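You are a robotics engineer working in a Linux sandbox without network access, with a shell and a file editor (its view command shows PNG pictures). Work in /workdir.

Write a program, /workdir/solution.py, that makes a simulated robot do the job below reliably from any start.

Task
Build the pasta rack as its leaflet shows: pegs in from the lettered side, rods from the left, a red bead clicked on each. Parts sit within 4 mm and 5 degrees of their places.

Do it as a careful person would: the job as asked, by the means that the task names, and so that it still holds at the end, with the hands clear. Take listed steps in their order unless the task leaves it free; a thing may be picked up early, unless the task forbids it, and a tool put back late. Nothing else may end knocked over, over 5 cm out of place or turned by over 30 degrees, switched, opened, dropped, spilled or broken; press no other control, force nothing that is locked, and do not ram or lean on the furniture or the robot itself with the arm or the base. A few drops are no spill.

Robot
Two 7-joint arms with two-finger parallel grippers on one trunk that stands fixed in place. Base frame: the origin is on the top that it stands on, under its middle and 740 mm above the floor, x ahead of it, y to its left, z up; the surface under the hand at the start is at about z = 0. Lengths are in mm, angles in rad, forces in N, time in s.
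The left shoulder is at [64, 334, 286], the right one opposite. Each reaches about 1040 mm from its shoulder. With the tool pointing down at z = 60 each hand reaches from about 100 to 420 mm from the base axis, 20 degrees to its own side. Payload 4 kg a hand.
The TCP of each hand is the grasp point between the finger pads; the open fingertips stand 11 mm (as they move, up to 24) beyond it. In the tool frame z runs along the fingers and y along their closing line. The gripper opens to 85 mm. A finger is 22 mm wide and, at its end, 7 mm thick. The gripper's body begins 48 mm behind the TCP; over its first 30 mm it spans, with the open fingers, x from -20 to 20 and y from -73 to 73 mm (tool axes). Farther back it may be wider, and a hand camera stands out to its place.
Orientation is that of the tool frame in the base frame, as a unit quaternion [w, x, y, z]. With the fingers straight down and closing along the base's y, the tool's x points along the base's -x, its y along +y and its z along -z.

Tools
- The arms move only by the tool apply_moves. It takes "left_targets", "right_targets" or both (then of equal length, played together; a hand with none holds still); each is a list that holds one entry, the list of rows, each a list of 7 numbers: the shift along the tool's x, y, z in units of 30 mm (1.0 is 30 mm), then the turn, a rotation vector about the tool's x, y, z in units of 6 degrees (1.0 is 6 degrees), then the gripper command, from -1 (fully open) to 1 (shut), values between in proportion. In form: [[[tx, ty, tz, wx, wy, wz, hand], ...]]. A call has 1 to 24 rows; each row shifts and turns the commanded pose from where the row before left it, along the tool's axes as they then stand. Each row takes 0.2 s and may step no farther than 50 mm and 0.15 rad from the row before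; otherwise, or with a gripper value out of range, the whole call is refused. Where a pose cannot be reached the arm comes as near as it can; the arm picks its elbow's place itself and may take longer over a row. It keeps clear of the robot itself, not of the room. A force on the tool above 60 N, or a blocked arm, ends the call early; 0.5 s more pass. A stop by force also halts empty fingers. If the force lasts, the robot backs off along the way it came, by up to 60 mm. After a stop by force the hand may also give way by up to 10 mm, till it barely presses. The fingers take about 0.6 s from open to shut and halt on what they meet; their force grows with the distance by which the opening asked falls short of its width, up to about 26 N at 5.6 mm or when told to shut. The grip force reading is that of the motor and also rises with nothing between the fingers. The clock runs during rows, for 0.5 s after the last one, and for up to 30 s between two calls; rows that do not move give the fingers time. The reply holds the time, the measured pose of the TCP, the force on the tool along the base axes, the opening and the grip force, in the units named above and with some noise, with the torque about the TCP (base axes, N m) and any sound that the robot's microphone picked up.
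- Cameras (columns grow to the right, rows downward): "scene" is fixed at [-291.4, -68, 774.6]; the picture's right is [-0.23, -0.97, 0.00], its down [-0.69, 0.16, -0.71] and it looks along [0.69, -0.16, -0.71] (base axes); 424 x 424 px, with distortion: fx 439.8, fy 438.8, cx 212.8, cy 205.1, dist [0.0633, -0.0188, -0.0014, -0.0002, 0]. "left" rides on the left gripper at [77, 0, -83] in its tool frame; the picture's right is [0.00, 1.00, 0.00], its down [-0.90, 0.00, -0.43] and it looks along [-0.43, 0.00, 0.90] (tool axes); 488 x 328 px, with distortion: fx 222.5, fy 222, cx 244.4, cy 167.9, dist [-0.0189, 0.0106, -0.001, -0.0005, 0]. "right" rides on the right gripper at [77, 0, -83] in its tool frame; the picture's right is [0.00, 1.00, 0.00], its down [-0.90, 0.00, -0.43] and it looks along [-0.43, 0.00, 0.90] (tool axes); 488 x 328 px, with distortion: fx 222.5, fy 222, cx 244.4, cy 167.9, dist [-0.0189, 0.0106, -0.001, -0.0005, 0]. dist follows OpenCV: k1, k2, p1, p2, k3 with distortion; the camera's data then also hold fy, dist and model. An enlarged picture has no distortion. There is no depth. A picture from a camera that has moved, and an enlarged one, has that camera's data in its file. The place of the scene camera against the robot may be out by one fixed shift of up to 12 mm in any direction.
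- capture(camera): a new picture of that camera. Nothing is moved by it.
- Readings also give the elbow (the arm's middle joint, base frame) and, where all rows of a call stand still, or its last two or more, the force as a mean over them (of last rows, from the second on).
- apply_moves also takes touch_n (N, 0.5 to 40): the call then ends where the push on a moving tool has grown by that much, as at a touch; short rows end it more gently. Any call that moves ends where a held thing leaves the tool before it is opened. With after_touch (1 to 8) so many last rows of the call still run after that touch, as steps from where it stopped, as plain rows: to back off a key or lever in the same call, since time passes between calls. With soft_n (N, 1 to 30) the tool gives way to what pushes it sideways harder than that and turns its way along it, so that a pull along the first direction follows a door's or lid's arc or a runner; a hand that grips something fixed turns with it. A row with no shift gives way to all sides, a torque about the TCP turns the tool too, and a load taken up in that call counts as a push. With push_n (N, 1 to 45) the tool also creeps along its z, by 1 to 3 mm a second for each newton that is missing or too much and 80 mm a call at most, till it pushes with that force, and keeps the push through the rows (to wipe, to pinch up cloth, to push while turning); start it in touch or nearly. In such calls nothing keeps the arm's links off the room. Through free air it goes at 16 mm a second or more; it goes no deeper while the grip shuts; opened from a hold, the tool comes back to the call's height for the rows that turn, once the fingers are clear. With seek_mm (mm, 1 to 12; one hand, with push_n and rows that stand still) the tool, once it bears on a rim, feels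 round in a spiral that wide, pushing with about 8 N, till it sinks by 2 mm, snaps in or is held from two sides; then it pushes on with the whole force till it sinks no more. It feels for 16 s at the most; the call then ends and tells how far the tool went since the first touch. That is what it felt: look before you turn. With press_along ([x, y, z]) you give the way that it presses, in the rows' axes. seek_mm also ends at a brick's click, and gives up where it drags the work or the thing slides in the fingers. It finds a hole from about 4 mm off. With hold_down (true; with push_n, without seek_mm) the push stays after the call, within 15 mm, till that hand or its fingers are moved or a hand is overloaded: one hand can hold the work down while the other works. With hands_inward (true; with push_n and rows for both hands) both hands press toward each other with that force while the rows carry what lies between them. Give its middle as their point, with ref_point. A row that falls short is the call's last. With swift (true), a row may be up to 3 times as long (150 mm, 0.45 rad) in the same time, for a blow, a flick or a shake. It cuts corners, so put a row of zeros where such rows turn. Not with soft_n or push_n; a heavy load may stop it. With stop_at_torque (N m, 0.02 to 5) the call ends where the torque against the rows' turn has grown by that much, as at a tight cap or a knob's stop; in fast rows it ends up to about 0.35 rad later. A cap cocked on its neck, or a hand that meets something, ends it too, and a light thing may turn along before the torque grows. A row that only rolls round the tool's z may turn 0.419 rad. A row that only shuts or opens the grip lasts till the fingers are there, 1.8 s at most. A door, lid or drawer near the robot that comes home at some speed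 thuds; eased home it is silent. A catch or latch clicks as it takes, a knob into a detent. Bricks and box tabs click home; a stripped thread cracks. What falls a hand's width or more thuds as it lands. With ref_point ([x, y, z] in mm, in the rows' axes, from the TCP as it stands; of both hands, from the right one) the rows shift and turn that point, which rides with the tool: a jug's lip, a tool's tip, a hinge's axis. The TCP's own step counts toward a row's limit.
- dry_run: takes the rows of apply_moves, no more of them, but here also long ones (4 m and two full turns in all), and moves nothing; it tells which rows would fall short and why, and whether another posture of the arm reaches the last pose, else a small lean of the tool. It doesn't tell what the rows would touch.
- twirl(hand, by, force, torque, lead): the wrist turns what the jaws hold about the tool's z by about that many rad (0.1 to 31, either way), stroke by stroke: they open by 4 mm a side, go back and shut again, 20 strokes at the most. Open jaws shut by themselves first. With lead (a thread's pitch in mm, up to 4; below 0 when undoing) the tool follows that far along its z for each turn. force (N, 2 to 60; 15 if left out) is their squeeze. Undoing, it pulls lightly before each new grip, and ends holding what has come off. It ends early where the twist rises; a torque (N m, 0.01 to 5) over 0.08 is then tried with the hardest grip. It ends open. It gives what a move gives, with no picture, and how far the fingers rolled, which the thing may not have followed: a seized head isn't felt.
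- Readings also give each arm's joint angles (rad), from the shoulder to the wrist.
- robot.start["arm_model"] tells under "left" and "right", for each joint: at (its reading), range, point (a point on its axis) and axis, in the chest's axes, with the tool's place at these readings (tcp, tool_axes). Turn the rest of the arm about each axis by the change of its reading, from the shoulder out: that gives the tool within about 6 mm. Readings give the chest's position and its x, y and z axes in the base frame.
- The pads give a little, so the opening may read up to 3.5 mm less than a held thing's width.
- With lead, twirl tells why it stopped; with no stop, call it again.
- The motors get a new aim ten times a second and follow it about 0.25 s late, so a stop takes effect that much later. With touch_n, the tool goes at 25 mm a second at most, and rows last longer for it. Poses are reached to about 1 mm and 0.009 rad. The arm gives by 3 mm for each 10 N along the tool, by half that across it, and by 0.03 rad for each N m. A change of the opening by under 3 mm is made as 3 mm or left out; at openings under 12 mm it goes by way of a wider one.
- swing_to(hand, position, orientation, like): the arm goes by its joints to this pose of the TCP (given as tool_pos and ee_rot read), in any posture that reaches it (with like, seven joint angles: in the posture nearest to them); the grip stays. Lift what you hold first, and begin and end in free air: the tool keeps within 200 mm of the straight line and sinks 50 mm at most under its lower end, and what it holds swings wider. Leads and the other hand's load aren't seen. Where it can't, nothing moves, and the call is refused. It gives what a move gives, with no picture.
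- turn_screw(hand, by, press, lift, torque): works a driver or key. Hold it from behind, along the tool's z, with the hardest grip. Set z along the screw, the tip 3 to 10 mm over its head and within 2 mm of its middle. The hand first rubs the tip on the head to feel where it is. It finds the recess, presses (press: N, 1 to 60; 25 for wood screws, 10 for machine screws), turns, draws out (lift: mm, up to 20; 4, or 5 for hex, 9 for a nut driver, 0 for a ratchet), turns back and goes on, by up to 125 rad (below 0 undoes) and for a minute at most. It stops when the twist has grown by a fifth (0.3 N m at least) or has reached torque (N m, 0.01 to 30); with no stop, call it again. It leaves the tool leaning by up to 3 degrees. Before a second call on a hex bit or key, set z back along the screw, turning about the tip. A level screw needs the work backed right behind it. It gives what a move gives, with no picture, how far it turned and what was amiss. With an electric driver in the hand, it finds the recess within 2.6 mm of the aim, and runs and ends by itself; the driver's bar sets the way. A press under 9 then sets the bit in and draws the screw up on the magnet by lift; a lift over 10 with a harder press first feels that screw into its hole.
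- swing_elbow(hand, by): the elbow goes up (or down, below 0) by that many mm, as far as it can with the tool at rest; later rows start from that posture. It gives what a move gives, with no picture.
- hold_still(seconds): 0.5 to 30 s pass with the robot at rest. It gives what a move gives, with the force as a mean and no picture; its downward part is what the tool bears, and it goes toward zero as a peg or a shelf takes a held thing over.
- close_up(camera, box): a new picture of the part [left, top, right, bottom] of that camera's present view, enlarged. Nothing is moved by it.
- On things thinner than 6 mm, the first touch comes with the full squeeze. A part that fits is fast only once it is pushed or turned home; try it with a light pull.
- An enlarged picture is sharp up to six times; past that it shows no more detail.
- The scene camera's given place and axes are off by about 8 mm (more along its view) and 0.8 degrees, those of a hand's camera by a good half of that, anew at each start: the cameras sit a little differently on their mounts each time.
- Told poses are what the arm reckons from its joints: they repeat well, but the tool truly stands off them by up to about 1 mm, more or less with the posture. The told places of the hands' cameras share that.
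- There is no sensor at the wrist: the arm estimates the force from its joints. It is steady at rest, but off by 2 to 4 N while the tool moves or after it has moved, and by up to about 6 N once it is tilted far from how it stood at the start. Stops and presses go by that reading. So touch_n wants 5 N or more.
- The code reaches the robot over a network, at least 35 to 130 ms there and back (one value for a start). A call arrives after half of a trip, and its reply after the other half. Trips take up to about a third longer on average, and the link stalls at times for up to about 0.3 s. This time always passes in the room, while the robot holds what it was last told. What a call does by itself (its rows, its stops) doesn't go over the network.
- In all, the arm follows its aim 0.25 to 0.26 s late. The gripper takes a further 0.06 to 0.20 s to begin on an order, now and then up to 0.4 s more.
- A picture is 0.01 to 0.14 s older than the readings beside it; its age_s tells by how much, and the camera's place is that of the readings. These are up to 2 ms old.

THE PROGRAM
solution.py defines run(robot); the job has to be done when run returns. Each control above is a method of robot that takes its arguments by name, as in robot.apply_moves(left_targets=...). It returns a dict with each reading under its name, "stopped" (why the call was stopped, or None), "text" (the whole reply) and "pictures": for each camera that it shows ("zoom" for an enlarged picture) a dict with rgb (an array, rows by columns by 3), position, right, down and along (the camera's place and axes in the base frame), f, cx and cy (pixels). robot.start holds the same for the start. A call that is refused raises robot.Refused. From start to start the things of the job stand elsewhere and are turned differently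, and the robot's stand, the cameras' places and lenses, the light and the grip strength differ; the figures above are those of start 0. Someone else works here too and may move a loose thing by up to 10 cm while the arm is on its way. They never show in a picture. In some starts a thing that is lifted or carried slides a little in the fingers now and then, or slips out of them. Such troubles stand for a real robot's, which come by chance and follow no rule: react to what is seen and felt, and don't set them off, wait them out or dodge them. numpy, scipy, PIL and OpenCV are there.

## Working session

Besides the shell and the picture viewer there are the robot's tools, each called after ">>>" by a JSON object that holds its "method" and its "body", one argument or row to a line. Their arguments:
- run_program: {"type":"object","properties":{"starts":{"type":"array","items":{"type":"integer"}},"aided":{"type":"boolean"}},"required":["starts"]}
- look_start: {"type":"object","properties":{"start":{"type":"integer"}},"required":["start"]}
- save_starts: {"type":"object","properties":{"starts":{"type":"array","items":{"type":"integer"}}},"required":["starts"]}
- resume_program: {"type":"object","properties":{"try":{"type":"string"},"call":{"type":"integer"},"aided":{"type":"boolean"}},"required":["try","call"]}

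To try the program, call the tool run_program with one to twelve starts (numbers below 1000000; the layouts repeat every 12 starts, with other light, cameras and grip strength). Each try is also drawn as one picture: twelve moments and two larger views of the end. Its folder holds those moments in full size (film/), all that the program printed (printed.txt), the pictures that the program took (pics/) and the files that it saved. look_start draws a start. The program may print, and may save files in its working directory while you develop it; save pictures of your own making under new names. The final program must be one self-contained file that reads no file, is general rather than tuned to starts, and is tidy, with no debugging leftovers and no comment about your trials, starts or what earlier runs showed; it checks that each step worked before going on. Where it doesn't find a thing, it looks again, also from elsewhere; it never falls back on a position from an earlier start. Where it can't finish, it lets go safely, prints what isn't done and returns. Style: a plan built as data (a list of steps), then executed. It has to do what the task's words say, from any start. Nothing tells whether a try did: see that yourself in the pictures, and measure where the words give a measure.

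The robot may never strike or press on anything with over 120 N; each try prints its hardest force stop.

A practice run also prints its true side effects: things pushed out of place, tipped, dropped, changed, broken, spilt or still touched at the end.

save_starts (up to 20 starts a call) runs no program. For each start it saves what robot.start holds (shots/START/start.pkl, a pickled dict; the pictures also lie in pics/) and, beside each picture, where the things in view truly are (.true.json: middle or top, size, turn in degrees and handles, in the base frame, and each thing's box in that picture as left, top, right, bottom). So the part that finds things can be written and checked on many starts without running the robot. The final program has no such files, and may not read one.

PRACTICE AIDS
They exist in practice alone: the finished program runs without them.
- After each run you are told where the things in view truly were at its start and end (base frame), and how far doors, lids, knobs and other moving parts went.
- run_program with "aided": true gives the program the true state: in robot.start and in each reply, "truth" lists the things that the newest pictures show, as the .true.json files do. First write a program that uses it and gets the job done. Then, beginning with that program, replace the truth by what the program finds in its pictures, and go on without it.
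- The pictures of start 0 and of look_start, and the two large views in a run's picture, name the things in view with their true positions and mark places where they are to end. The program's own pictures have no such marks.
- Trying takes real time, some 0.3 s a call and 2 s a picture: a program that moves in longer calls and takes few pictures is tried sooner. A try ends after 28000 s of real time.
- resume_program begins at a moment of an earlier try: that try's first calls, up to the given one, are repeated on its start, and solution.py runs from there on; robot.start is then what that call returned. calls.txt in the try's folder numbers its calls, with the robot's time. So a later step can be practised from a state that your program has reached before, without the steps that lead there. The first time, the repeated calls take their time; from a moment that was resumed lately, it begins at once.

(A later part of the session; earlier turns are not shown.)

View /tmp/m.png

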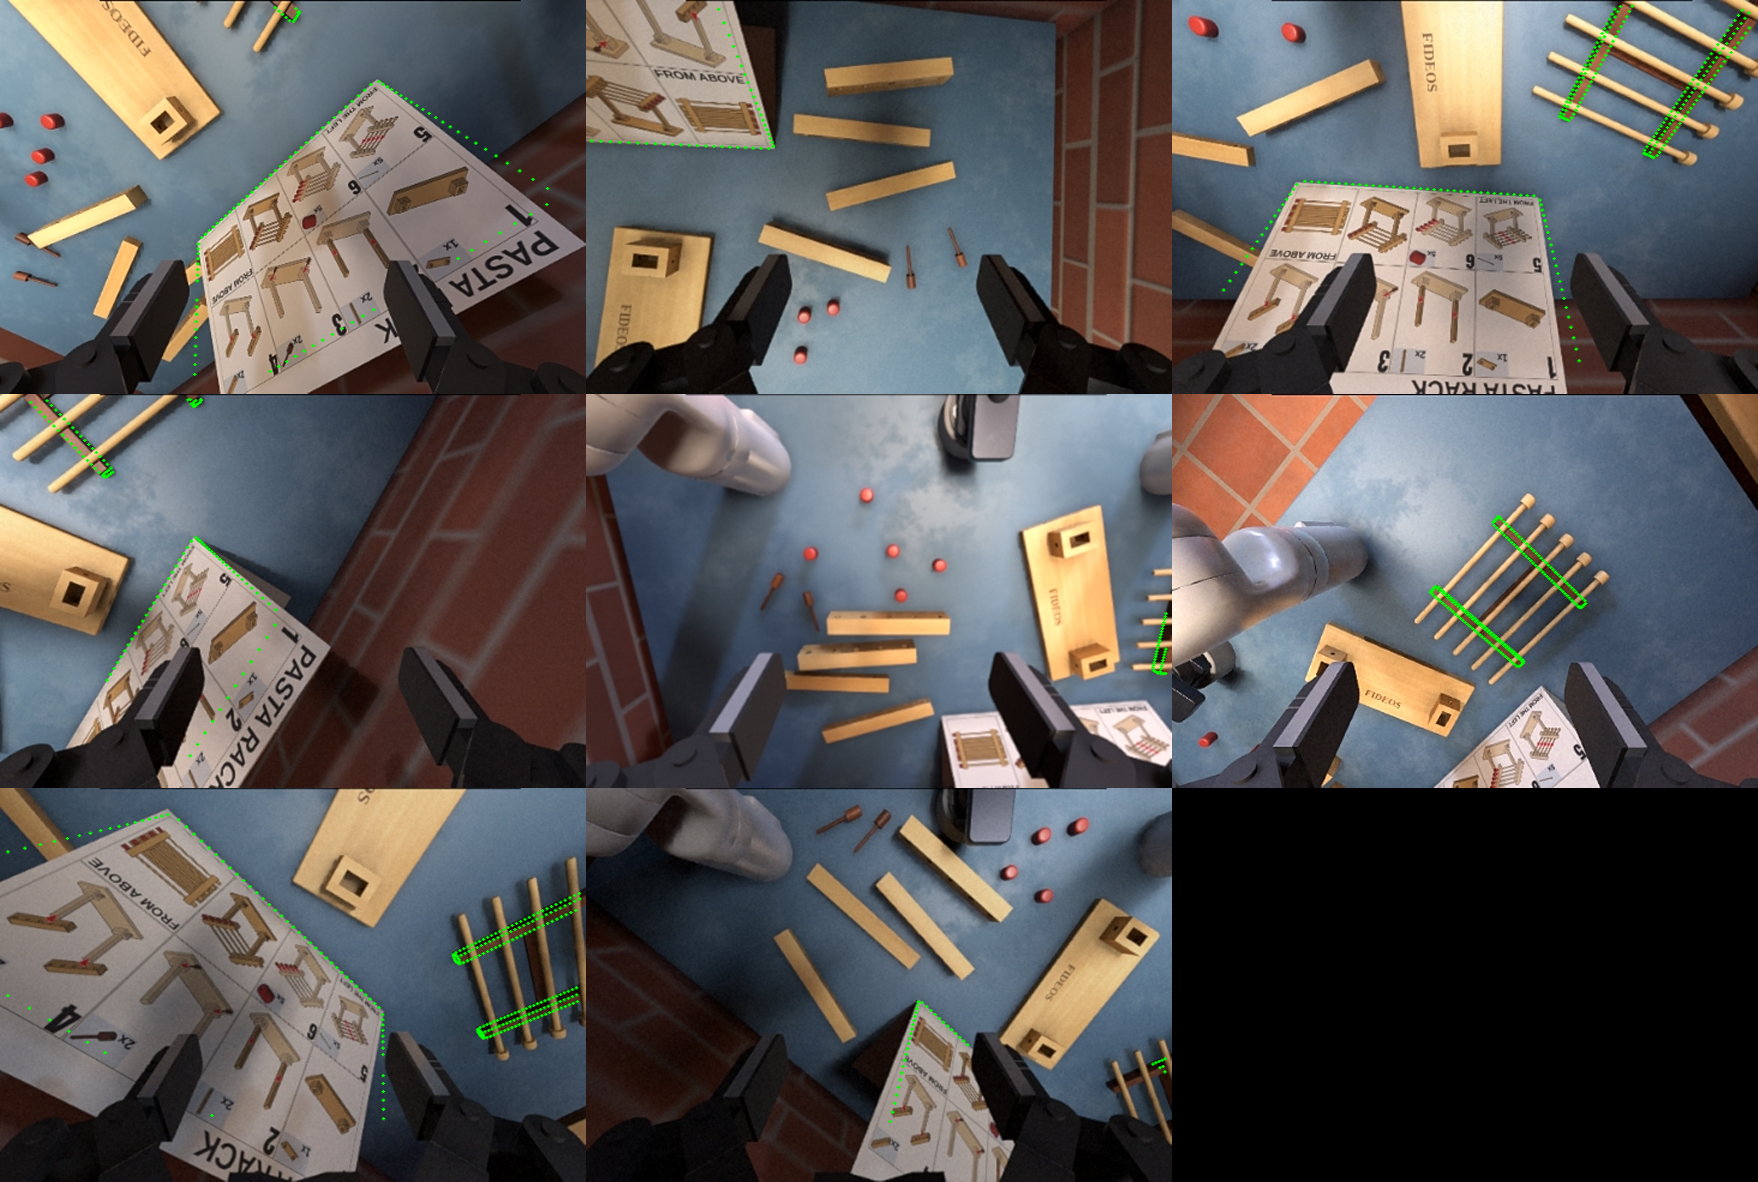

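```bash
cd /workdir && ls -la . src dev runs | head -150 && wc -l src/*.py
```

```text
.:
total 148
drwxr-xr-x  9 agent agent   4096 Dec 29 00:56 .
drwxr-xr-x 22 root  root    4096 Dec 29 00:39 ..
drwxr-xr-x  2 agent agent   4096 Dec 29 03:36 __pycache__
drwxr-xr-x  2 agent agent   4096 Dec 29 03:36 dev
drwxr-xr-x  2 agent agent   4096 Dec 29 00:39 pics
drwxr-xr-x 35 agent agent   4096 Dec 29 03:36 runs
drwxr-xr-x 34 agent agent   4096 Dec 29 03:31 shots
-rw-r--r--  1 agent agent 111591 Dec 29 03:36 solution.py
drwxr-xr-x  2 agent agent   4096 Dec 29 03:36 src
drwxr-xr-x  3 agent agent   4096 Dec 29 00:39 start0

dev:
total 136
drwxr-xr-x 2 agent agent 4096 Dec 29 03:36 .
drwxr-xr-x 9 agent agent 4096 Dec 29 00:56 ..
-rw-r--r-- 1 agent agent 2748 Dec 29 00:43 base.py
-rwxr-xr-x 1 agent agent  153 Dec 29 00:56 build.sh
-rw-r--r-- 1 agent agent 1449 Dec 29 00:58 dims.py
-rw-r--r-- 1 agent agent 1367 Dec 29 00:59 dims2.py
-rw-r--r-- 1 agent agent 1427 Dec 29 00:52 footdims.py
-rw-r--r-- 1 agent agent 1174 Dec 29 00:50 handgrid.py
-rw-r--r-- 1 agent agent 1810 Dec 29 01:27 layouts.py
-rw-r--r-- 1 agent agent 4179 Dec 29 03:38 lib.py
-rw-r--r-- 1 agent agent  527 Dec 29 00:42 mont.py
-rw-r--r-- 1 agent agent 1388 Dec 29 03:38 notes.py
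-rw-r--r-- 1 agent agent 1334 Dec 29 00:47 ortho0.py
-rwxr-xr-x 1 agent agent  314 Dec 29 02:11 p.sh
-rw-r--r-- 1 agent agent 5007 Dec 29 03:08 proto.py
-rw-r--r-- 1 agent agent 1010 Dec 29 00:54 t_arm.py
-rw-r--r-- 1 agent agent 1190 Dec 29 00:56 x1.py
-rw-r--r-- 1 agent agent  961 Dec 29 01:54 x10.py
-rw-r--r-- 1 agent agent 1138 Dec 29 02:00 x11.py
-rw-r--r-- 1 agent agent  465 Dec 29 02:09 x12.py
-rw-r--r-- 1 agent agent  747 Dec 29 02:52 x13.py
-rw-r--r-- 1 agent agent 1185 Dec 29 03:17 x14.py
-rw-r--r-- 1 agent agent  567 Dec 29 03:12 x15.py
-rw-r--r-- 1 agent agent 1608 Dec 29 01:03 x2.py
-rw-r--r-- 1 agent agent  903 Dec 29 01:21 x3.py
-rw-r--r-- 1 agent agent  261 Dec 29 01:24 x4.py
-rw-r--r-- 1 agent agent 1366 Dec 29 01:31 x5.py
-rw-r--r-- 1 agent agent 1965 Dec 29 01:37 x6.py
-rw-r--r-- 1 agent agent 1055 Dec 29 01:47 x7.py
-rw-r--r-- 1 agent agent 1996 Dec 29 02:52 x8.py
-rw-r--r-- 1 agent agent  382 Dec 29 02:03 x9.py
-rw-r--r-- 1 agent agent  662 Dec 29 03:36 y1.py

runs:
total 140
drwxr-xr-x 35 agent agent 4096 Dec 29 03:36 .
drwxr-xr-x  9 agent agent 4096 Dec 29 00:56 ..
drwxr-xr-x  4 agent agent 4096 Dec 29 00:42 002_start5
drwxr-xr-x  4 agent agent 4096 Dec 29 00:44 003_start5
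drwxr-xr-x  4 agent agent 4096 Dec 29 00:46 004_start5
drwxr-xr-x  4 agent agent 4096 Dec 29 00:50 005_start10
drwxr-xr-x  4 agent agent 4096 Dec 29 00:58 006_start10
drwxr-xr-x  3 agent agent 4096 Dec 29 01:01 007_start10
drwxr-xr-x  4 agent agent 4096 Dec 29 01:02 008_start10
drwxr-xr-x  4 agent agent 4096 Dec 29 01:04 009_start10
drwxr-xr-x  4 agent agent 4096 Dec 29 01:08 010_start10
drwxr-xr-x  4 agent agent 4096 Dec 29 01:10 011_start10
drwxr-xr-x  4 agent agent 4096 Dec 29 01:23 012_start10
drwxr-xr-x  4 agent agent 4096 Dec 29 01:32 013_start10
drwxr-xr-x  4 agent agent 4096 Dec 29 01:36 014_start10
drwxr-xr-x  4 agent agent 4096 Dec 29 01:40 015_start10
drwxr-xr-x  4 agent agent 4096 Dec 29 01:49 016_start10
drwxr-xr-x  4 agent agent 4096 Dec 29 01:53 017_start10
drwxr-xr-x  4 agent agent 4096 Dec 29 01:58 018_start10
drwxr-xr-x  4 agent agent 4096 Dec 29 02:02 019_start10
drwxr-xr-x  4 agent agent 4096 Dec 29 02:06 020_start10
drwxr-xr-x  4 agent agent 4096 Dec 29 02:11 021_start10
drwxr-xr-x  4 agent agent 4096 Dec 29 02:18 022_start10
drwxr-xr-x  4 agent agent 4096 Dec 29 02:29 023_start10
drwxr-xr-x  4 agent agent 4096 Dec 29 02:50 024_start10
drwxr-xr-x  4 agent agent 4096 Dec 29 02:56 025_start10
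drwxr-xr-x  4 agent agent 4096 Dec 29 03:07 026_start10
drwxr-xr-x  4 agent agent 4096 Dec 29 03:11 027_start10
drwxr-xr-x  4 agent agent 4096 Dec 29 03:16 028_start10
drwxr-xr-x  4 agent agent 4096 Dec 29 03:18 029_start10
drwxr-xr-x  4 agent agent 4096 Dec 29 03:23 030_start10
drwxr-xr-x  4 agent agent 4096 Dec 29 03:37 032_start0
drwxr-xr-x  4 agent agent 4096 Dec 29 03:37 032_start11
drwxr-xr-x  4 agent agent 4096 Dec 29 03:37 032_start3
drwxr-xr-x  4 agent agent 4096 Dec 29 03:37 032_start5

src:
total 128
drwxr-xr-x 2 agent agent  4096 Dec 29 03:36 .
drwxr-xr-x 9 agent agent  4096 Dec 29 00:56 ..
-rw-r--r-- 1 agent agent  2223 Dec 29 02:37 a_geometry.py
-rw-r--r-- 1 agent agent  6423 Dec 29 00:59 b_shapes.py
-rw-r--r-- 1 agent agent  3652 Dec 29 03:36 b_shapes2.py
-rw-r--r-- 1 agent agent 11237 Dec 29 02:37 c_fit.py
-rw-r--r-- 1 agent agent 14946 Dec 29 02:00 d_arms.py
-rw-r--r-- 1 agent agent 16015 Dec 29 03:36 e_rig.py
-rw-r--r-- 1 agent agent 16370 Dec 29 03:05 f_plan.py
-rw-r--r-- 1 agent agent 10404 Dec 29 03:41 g_chart.py
-rw-r--r-- 1 agent agent  6026 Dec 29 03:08 h_work.py
-rw-r--r-- 1 agent agent  4580 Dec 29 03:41 i_survey.py
-rw-r--r-- 1 agent agent 14320 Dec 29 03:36 j_fit.py
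    94 src/a_geometry.py
   122 src/b_shapes.py
    82 src/b_shapes2.py
   236 src/c_fit.py
   284 src/d_arms.py
   284 src/e_rig.py
   276 src/f_plan.py
   183 src/g_chart.py
   121 src/h_work.py
    82 src/i_survey.py
   261 src/j_fit.py
  2025 total
```

```bash
cd /workdir && cat src/a_geometry.py src/b_shapes.py src/b_shapes2.py
```

```text
"""Builds the pasta rack: posts, pegs, cross bars, rods and beads, in the leaflet's order.

Lengths are in mm and poses are 4 x 4 matrices. In the foot's frame x runs from left to right
as seen from the lettered side, y away from that side and z up.
"""
import itertools
from collections import namedtuple

import cv2
import numpy as np
from scipy.spatial.transform import Rotation

HANDS = ("left", "right")
X, Y, Z = np.eye(3)
NO_BALLS = np.zeros((0, 4))


class Trouble(Exception):
    """A step went wrong in a way that another attempt may mend."""


# ------------------------------------------------------------------ geometry

def unit(v):
    v = np.asarray(v, float)
    return v / np.linalg.norm(v, axis=-1, keepdims=True)


def pose(position=(0, 0, 0), axes=None):
    T = np.eye(4)
    T[:3, 3] = position
    if axes is not None:
        T[:3, :3] = axes
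    return T


def shift(x=0.0, y=0.0, z=0.0):
    return pose((x, y, z))


def turn(axis, degrees):
    return pose(axes=cv2.Rodrigues(np.asarray(axis, float) * np.radians(degrees))[0])


def twist(d):
    """The pose for three shifts and a rotation vector in degrees."""
    return pose(d[:3], cv2.Rodrigues(np.radians(d[3:]))[0])


def untwist(T):
    return np.r_[T[:3, 3], np.degrees(Rotation.from_matrix(T[:3, :3]).as_rotvec())]


def inv(T):
    return pose(-T[:3, :3].T @ T[:3, 3], T[:3, :3].T)


def carry(T, points):
    return np.asarray(points, float) @ T[:3, :3].T + T[:3, 3]


def moved(T, by):
    """T shifted along the base's axes."""
    return pose(by) @ T


def facing(position, z, x):
    """A pose with its z along z and its x as near to x as can be."""
    z = unit(z)
    x = unit(x - z * np.dot(x, z))
    return pose(position, np.column_stack([x, np.cross(z, x), z]))


def between(A, B, share):
    d = untwist(inv(A) @ B)
    return A @ twist(d * share)


def apart(A, B):
    """Distance in mm and angle in degrees from one pose to another."""
    d = untwist(inv(A) @ B)
    return np.linalg.norm(d[:3]), np.linalg.norm(d[3:])


def heading(v):
    return np.degrees(np.arctan2(v[1], v[0]))


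def on_table(x, y, yaw, z=0.0):
    return shift(x, y, z) @ turn(Z, yaw)


def other(hand):
    return HANDS[1 - HANDS.index(hand)]


# ------------------------------------------------------------------ the parts' shapes

class Shape:
    """A wire model of blocks, holes and turned parts, with boxes that stand for its bulk.

    Each of its marks is a point on an edge: place, tangent, the normals of the two faces that
    meet there, the edge's rounding, whether it shows only in outline, and the edge's number.
    """

    def __init__(self, spacing=3.0):
        self.spacing, self.boxes, self.solid, self.rounds = spacing, [], [], []
        self.marks, self.flanks = np.zeros((0, 15)), np.zeros((0, 5))

    def mark(self, points, tangents, side_a, side_b, rounding=0.0, smooth=False):
        number = self.marks[-1, 14] + 1 if len(self.marks) else 0
        columns = [np.broadcast_to(c, points.shape) for c in (points, tangents, side_a, side_b, (rounding, smooth, number))]
        self.marks = np.vstack([self.marks, np.hstack(columns)])
        return self

    def edge(self, a, b, side_a, side_b, rounding=0.0):
        count = max(4, int(np.linalg.norm(b - a) / self.spacing))
        shares = (np.arange(count)[:, None] + 0.8) / (count + 0.6)
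        return self.mark(a + (b - a) * shares, unit(b - a), side_a, side_b, rounding)

    def bulk(self, centre, size):
        self.boxes.append((np.array(centre, float), np.array(size, float) / 2))
        return self

    def block(self, centre, size, rounding=0.0, skip=lambda middle: False):
        centre, half = self.bulk(centre, size).boxes[-1]
        self.solid.append((centre, half - rounding - 0.1))
        for k, a, b in itertools.product(range(3), (-1, 1), (-1, 1)):
            along, side_a, side_b = np.eye(3)[k], a * np.eye(3)[(k + 1) % 3], b * np.eye(3)[(k + 2) % 3]
            middle = centre + (half - rounding) * (side_a + side_b)
            if not skip(middle):
                self.edge(middle - half * along, middle + half * along, side_a, side_b, rounding)
        return self

    def window(self, centre, half_a, half_b, normal):
        """The rim of a rectangular opening in a face."""
        for (a, b), side in itertools.product(((half_a, half_b), (half_b, half_a)), (-1, 1)):
            self.edge(centre + side * a - b, centre + side * a + b, normal, normal)
        return self

    def hole(self, centre, normal, radius):
        outward = circle(radius) @ facing(centre, normal, np.roll(np.abs(normal), 1))[:3, :3].T
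        return self.mark(centre + radius * outward, np.cross(normal, outward), normal, normal)

    def turned(self, profile):
        """A part turned about z; profile holds (radius, z, sharp) from its lower to its upper end."""
        points = np.array([(0, profile[0][1])] + [p[:2] for p in profile] + [(0, profile[-1][1])], float)
        normals = unit(np.diff(points, axis=0)[:, ::-1] * (1, -1))
        for k, (radius, z, sharp) in enumerate(profile):
            outward = circle(radius)
            faces = [n[0] * outward + n[1] * Z for n in normals[k:k + 2]]
            if normals[k, 0] * normals[k + 1, 1] > normals[k, 1] * normals[k + 1, 0]:
                self.mark(radius * outward + z * Z, np.cross(Z, outward), *faces, smooth=not sharp)
        for k, (a, b, normal) in enumerate(zip(points, points[1:], normals)):
            if normal[0] > 0.1:
                count = int(np.linalg.norm(b - a) / self.spacing) + 2
                line = a + (b - a) * (np.arange(count)[:, None] + 0.5) / count
                self.flanks = np.vstack([self.flanks, np.column_stack([line, np.tile((*normal, -1 - k), (count, 1))])])
        return self

    def round_bulk(self, radius, low, high):
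        self.rounds.append((radius, low, high))
        return self.bulk((0, 0, (low + high) / 2), (2 * radius, 2 * radius, high - low))

    def outline(self, eye):
        """Points, tangents and edge numbers of all that shows from the eye."""
        marks = self.marks
        to_eye = unit(eye - marks[:, :3])
        a, b = marks[:, 6:9], marks[:, 9:12]
        facing_a, facing_b = (to_eye * a).sum(1), (to_eye * b).sum(1)
        rim = facing_a * facing_b < 0
        outward = unit(np.where(rim[:, None], a * np.abs(facing_b)[:, None] + b * np.abs(facing_a)[:, None], a + b))
        shows = rim | ((np.minimum(facing_a, facing_b) > 0.15) & (marks[:, 13] == 0))
        parts = [np.column_stack([marks[:, :3] + marks[:, 12:13] * outward, marks[:, 3:6], marks[:, 14]])[shows]]
        radius, z, across, along, number = self.flanks.T
        cosine = (radius - along * (eye[2] - z) / across) / max(np.hypot(eye[0], eye[1]), 1e-6)
        for side in (-1, 1):
            angle = np.arctan2(eye[1], eye[0]) + side * np.arccos(np.clip(cosine, -1, 1))
            c, s = np.cos(angle), np.sin(angle)
            parts.append(np.column_stack([radius * c, radius * s, z, -along * c, -along * s, across,
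                                          number + side / 4])[np.abs(cosine) < 1])
        marks = np.vstack(parts)
        points, keep = marks[:, :3], np.ones(len(marks), bool)
        for centre, half in self.solid:
            keep &= ~behind_box(eye, points, centre, half)
        for radius, low, high in self.rounds:
            for z in np.linspace(low + 3, high - 0.3, 6):
                share = (z - eye[2]) / (points[:, 2] - eye[2] + 1e-9)
                crossing = eye[:2] + share[:, None] * (points[:, :2] - eye[:2])
                keep &= ~((share > 0) & (share < 0.97) & (np.linalg.norm(crossing, axis=1) < radius - 0.5))
        return points[keep], marks[keep, 3:6], marks[keep, 6]


def circle(radius):
    angle = np.linspace(0, 2 * np.pi, max(20, int(4 * radius)), endpoint=False)
    return np.column_stack([np.cos(angle), np.sin(angle), 0 * angle])


def corners(shape):
    signs = np.array(list(itertools.product((-1, 1), repeat=3)))
    return np.vstack([centre + half * signs for centre, half in shape.boxes])


def tip_reach(opening):
    """How far the fingertips stand beyond the TCP."""
    return 24 - 57 + np.sqrt(57 ** 2 - (opening / 2 - 5.5) ** 2)


def finger_shape(opening):
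    shape, tip, pad = Shape().bulk((0, 0, -75), (40, 84, 54)), tip_reach(opening), opening / 2
    for side in (-1, 1):
        shape.bulk((0, side * (pad + 4), tip - 19), (22, 8, 40))
        shape.bulk((0, side * (pad + 8), tip - 24), (22, 16, 38))
        shape.bulk((0, side * (pad + 20), tip - 46), (38, 40, 22))
        shape.bulk((0, side * (pad / 2 + 40), tip - 72), (38, 80 - pad, 34))
    return shape


PLATE, SOCKET_X, SOCKET_FLOOR, SOCKET_TOP, SOCKET_SIDE, PEG_Z = 18.0, 115.0, 20.0, 54.0, 27.0, 39.0
POST_LENGTH, POST_HOLE = 230.0, 20.0
BAR_HEIGHT, BAR_SIDE, BAR_HOLE_Z, BAR_SINK = 43.0, 14.0, 31.0, 18.0
BAR_HOLES = (-88.0, -44.0, 0.0, 44.0, 88.0)
PEG_HEAD, PEG_SHANK, ROD_HEAD, ROD_SHAFT, BEAD_LENGTH, BEAD_SINK = 24.0, 54.0, 18.0, 271.0, 21.0, 12.0


def foot_shape(rounding=1.5, socket_rounding=0.5):
    shape = Shape().block((0, 0, PLATE / 2), (300, 130, PLATE), rounding)
    for x in (-SOCKET_X, SOCKET_X):
        shape.block((x, 0, (PLATE + SOCKET_TOP) / 2), (42, 2 * SOCKET_SIDE, SOCKET_TOP - PLATE), socket_rounding,
                    skip=lambda middle: middle[2] < PLATE + 2)
        shape.window(np.array([x, 0, SOCKET_TOP - 0.2]), 9.35 * X, 15.3 * Y, Z)
        for side in (-1, 1):
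            shape.hole(np.array([x, side * SOCKET_SIDE, PEG_Z]), side * Y, 3.6)
    return shape


def post_shape(rounding=1.0):
    shape = Shape().block((0, 0, POST_LENGTH / 2), (18, 30, POST_LENGTH), rounding)
    for side in (-1, 1):
        shape.hole(np.array([0, side * 15, POST_HOLE]), side * Y, 4.2)
    return shape


def bar_shape():
    shape = Shape().block((0, 0, BAR_HEIGHT / 2), (2 * BAR_SIDE, 210, BAR_HEIGHT))
    for y, side in itertools.product(BAR_HOLES, (-1, 1)):
        shape.hole(np.array([side * BAR_SIDE, y, BAR_HOLE_Z]), side * X, 5.45)
    return shape


def pin_shape(head_radius, head, dome, radius, length, tip_radius, chamfer, spacing):
    """A peg or rod along z, with its origin where the head meets the shaft."""
    profile = [(head_radius - dome, -head, 0), (head_radius - 0.3 * dome, 0.3 * dome - head, 0), (head_radius, dome - head, 0),
               (head_radius, 0, 1), (radius, 0, 0), (radius, length - chamfer, 0), (tip_radius, length, 0)]
    return Shape(spacing).turned(profile).round_bulk(head_radius, -head, 0).round_bulk(radius, 0, length)


def bead_shape():
    """A bead along z, with its origin in the mouth of its hole."""
    profile = [(11, 0, 1), (11, BEAD_LENGTH - 3, 0), (10.1, BEAD_LENGTH - 0.9, 0), (8, BEAD_LENGTH, 0)]
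    return Shape(1.5).turned(profile).round_bulk(11, 0, BEAD_LENGTH)


def rest_shape():
    """The stand on which the rods come, two rails and a spine; the rods lie along x."""
    shape = Shape(6).block((-80, 0, 7), (14, 220, 14)).block((80, 0, 7), (14, 220, 14))
    return shape.bulk((0, 0, 4), (160, 20, 8))


def leaflet_shape(width=420, depth=193, height=265):
    """A card folded like a tent, with its ridge along x."""
    shape = Shape(12)
    for low in np.arange(6) / 6:
        shape.bulk((0, 0, (low + 1 / 12) * height), (width, depth * (1 - low), height / 6))
    ridge, end = height * Z, width / 2 * X
    for side in (-1, 1):
        hem, normal = side * depth / 2 * Y, unit((0, side * height, depth / 2))
        for a, b in ((hem - end, hem + end), (hem - end, ridge - end), (hem + end, ridge + end), (ridge - end, ridge + end)):
            shape.edge(a, b, normal, normal)
    return shape


SHAPES = {"foot": foot_shape(), "post": post_shape(), "bar": bar_shape(), "bead": bead_shape(),
          "rest": rest_shape(), "leaflet": leaflet_shape(),
          "peg": pin_shape(8, PEG_HEAD, 2, 3, PEG_SHANK, 1.9, 3, 1.5),
          "rod": pin_shape(10, ROD_HEAD, 4, 5, ROD_SHAFT, 3, 2.5, 4)}


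class Thing:
    """Something on the table: its kind, its shape and where it was last seen."""

    def __init__(self, kind, T, shape=None):
        self.kind, self.T, self.shape = kind, T, shape or SHAPES[kind]

    @property
    def middle(self):
        points = corners(self.shape)
        return carry(self.T, (points.min(0) + points.max(0)) / 2)
```

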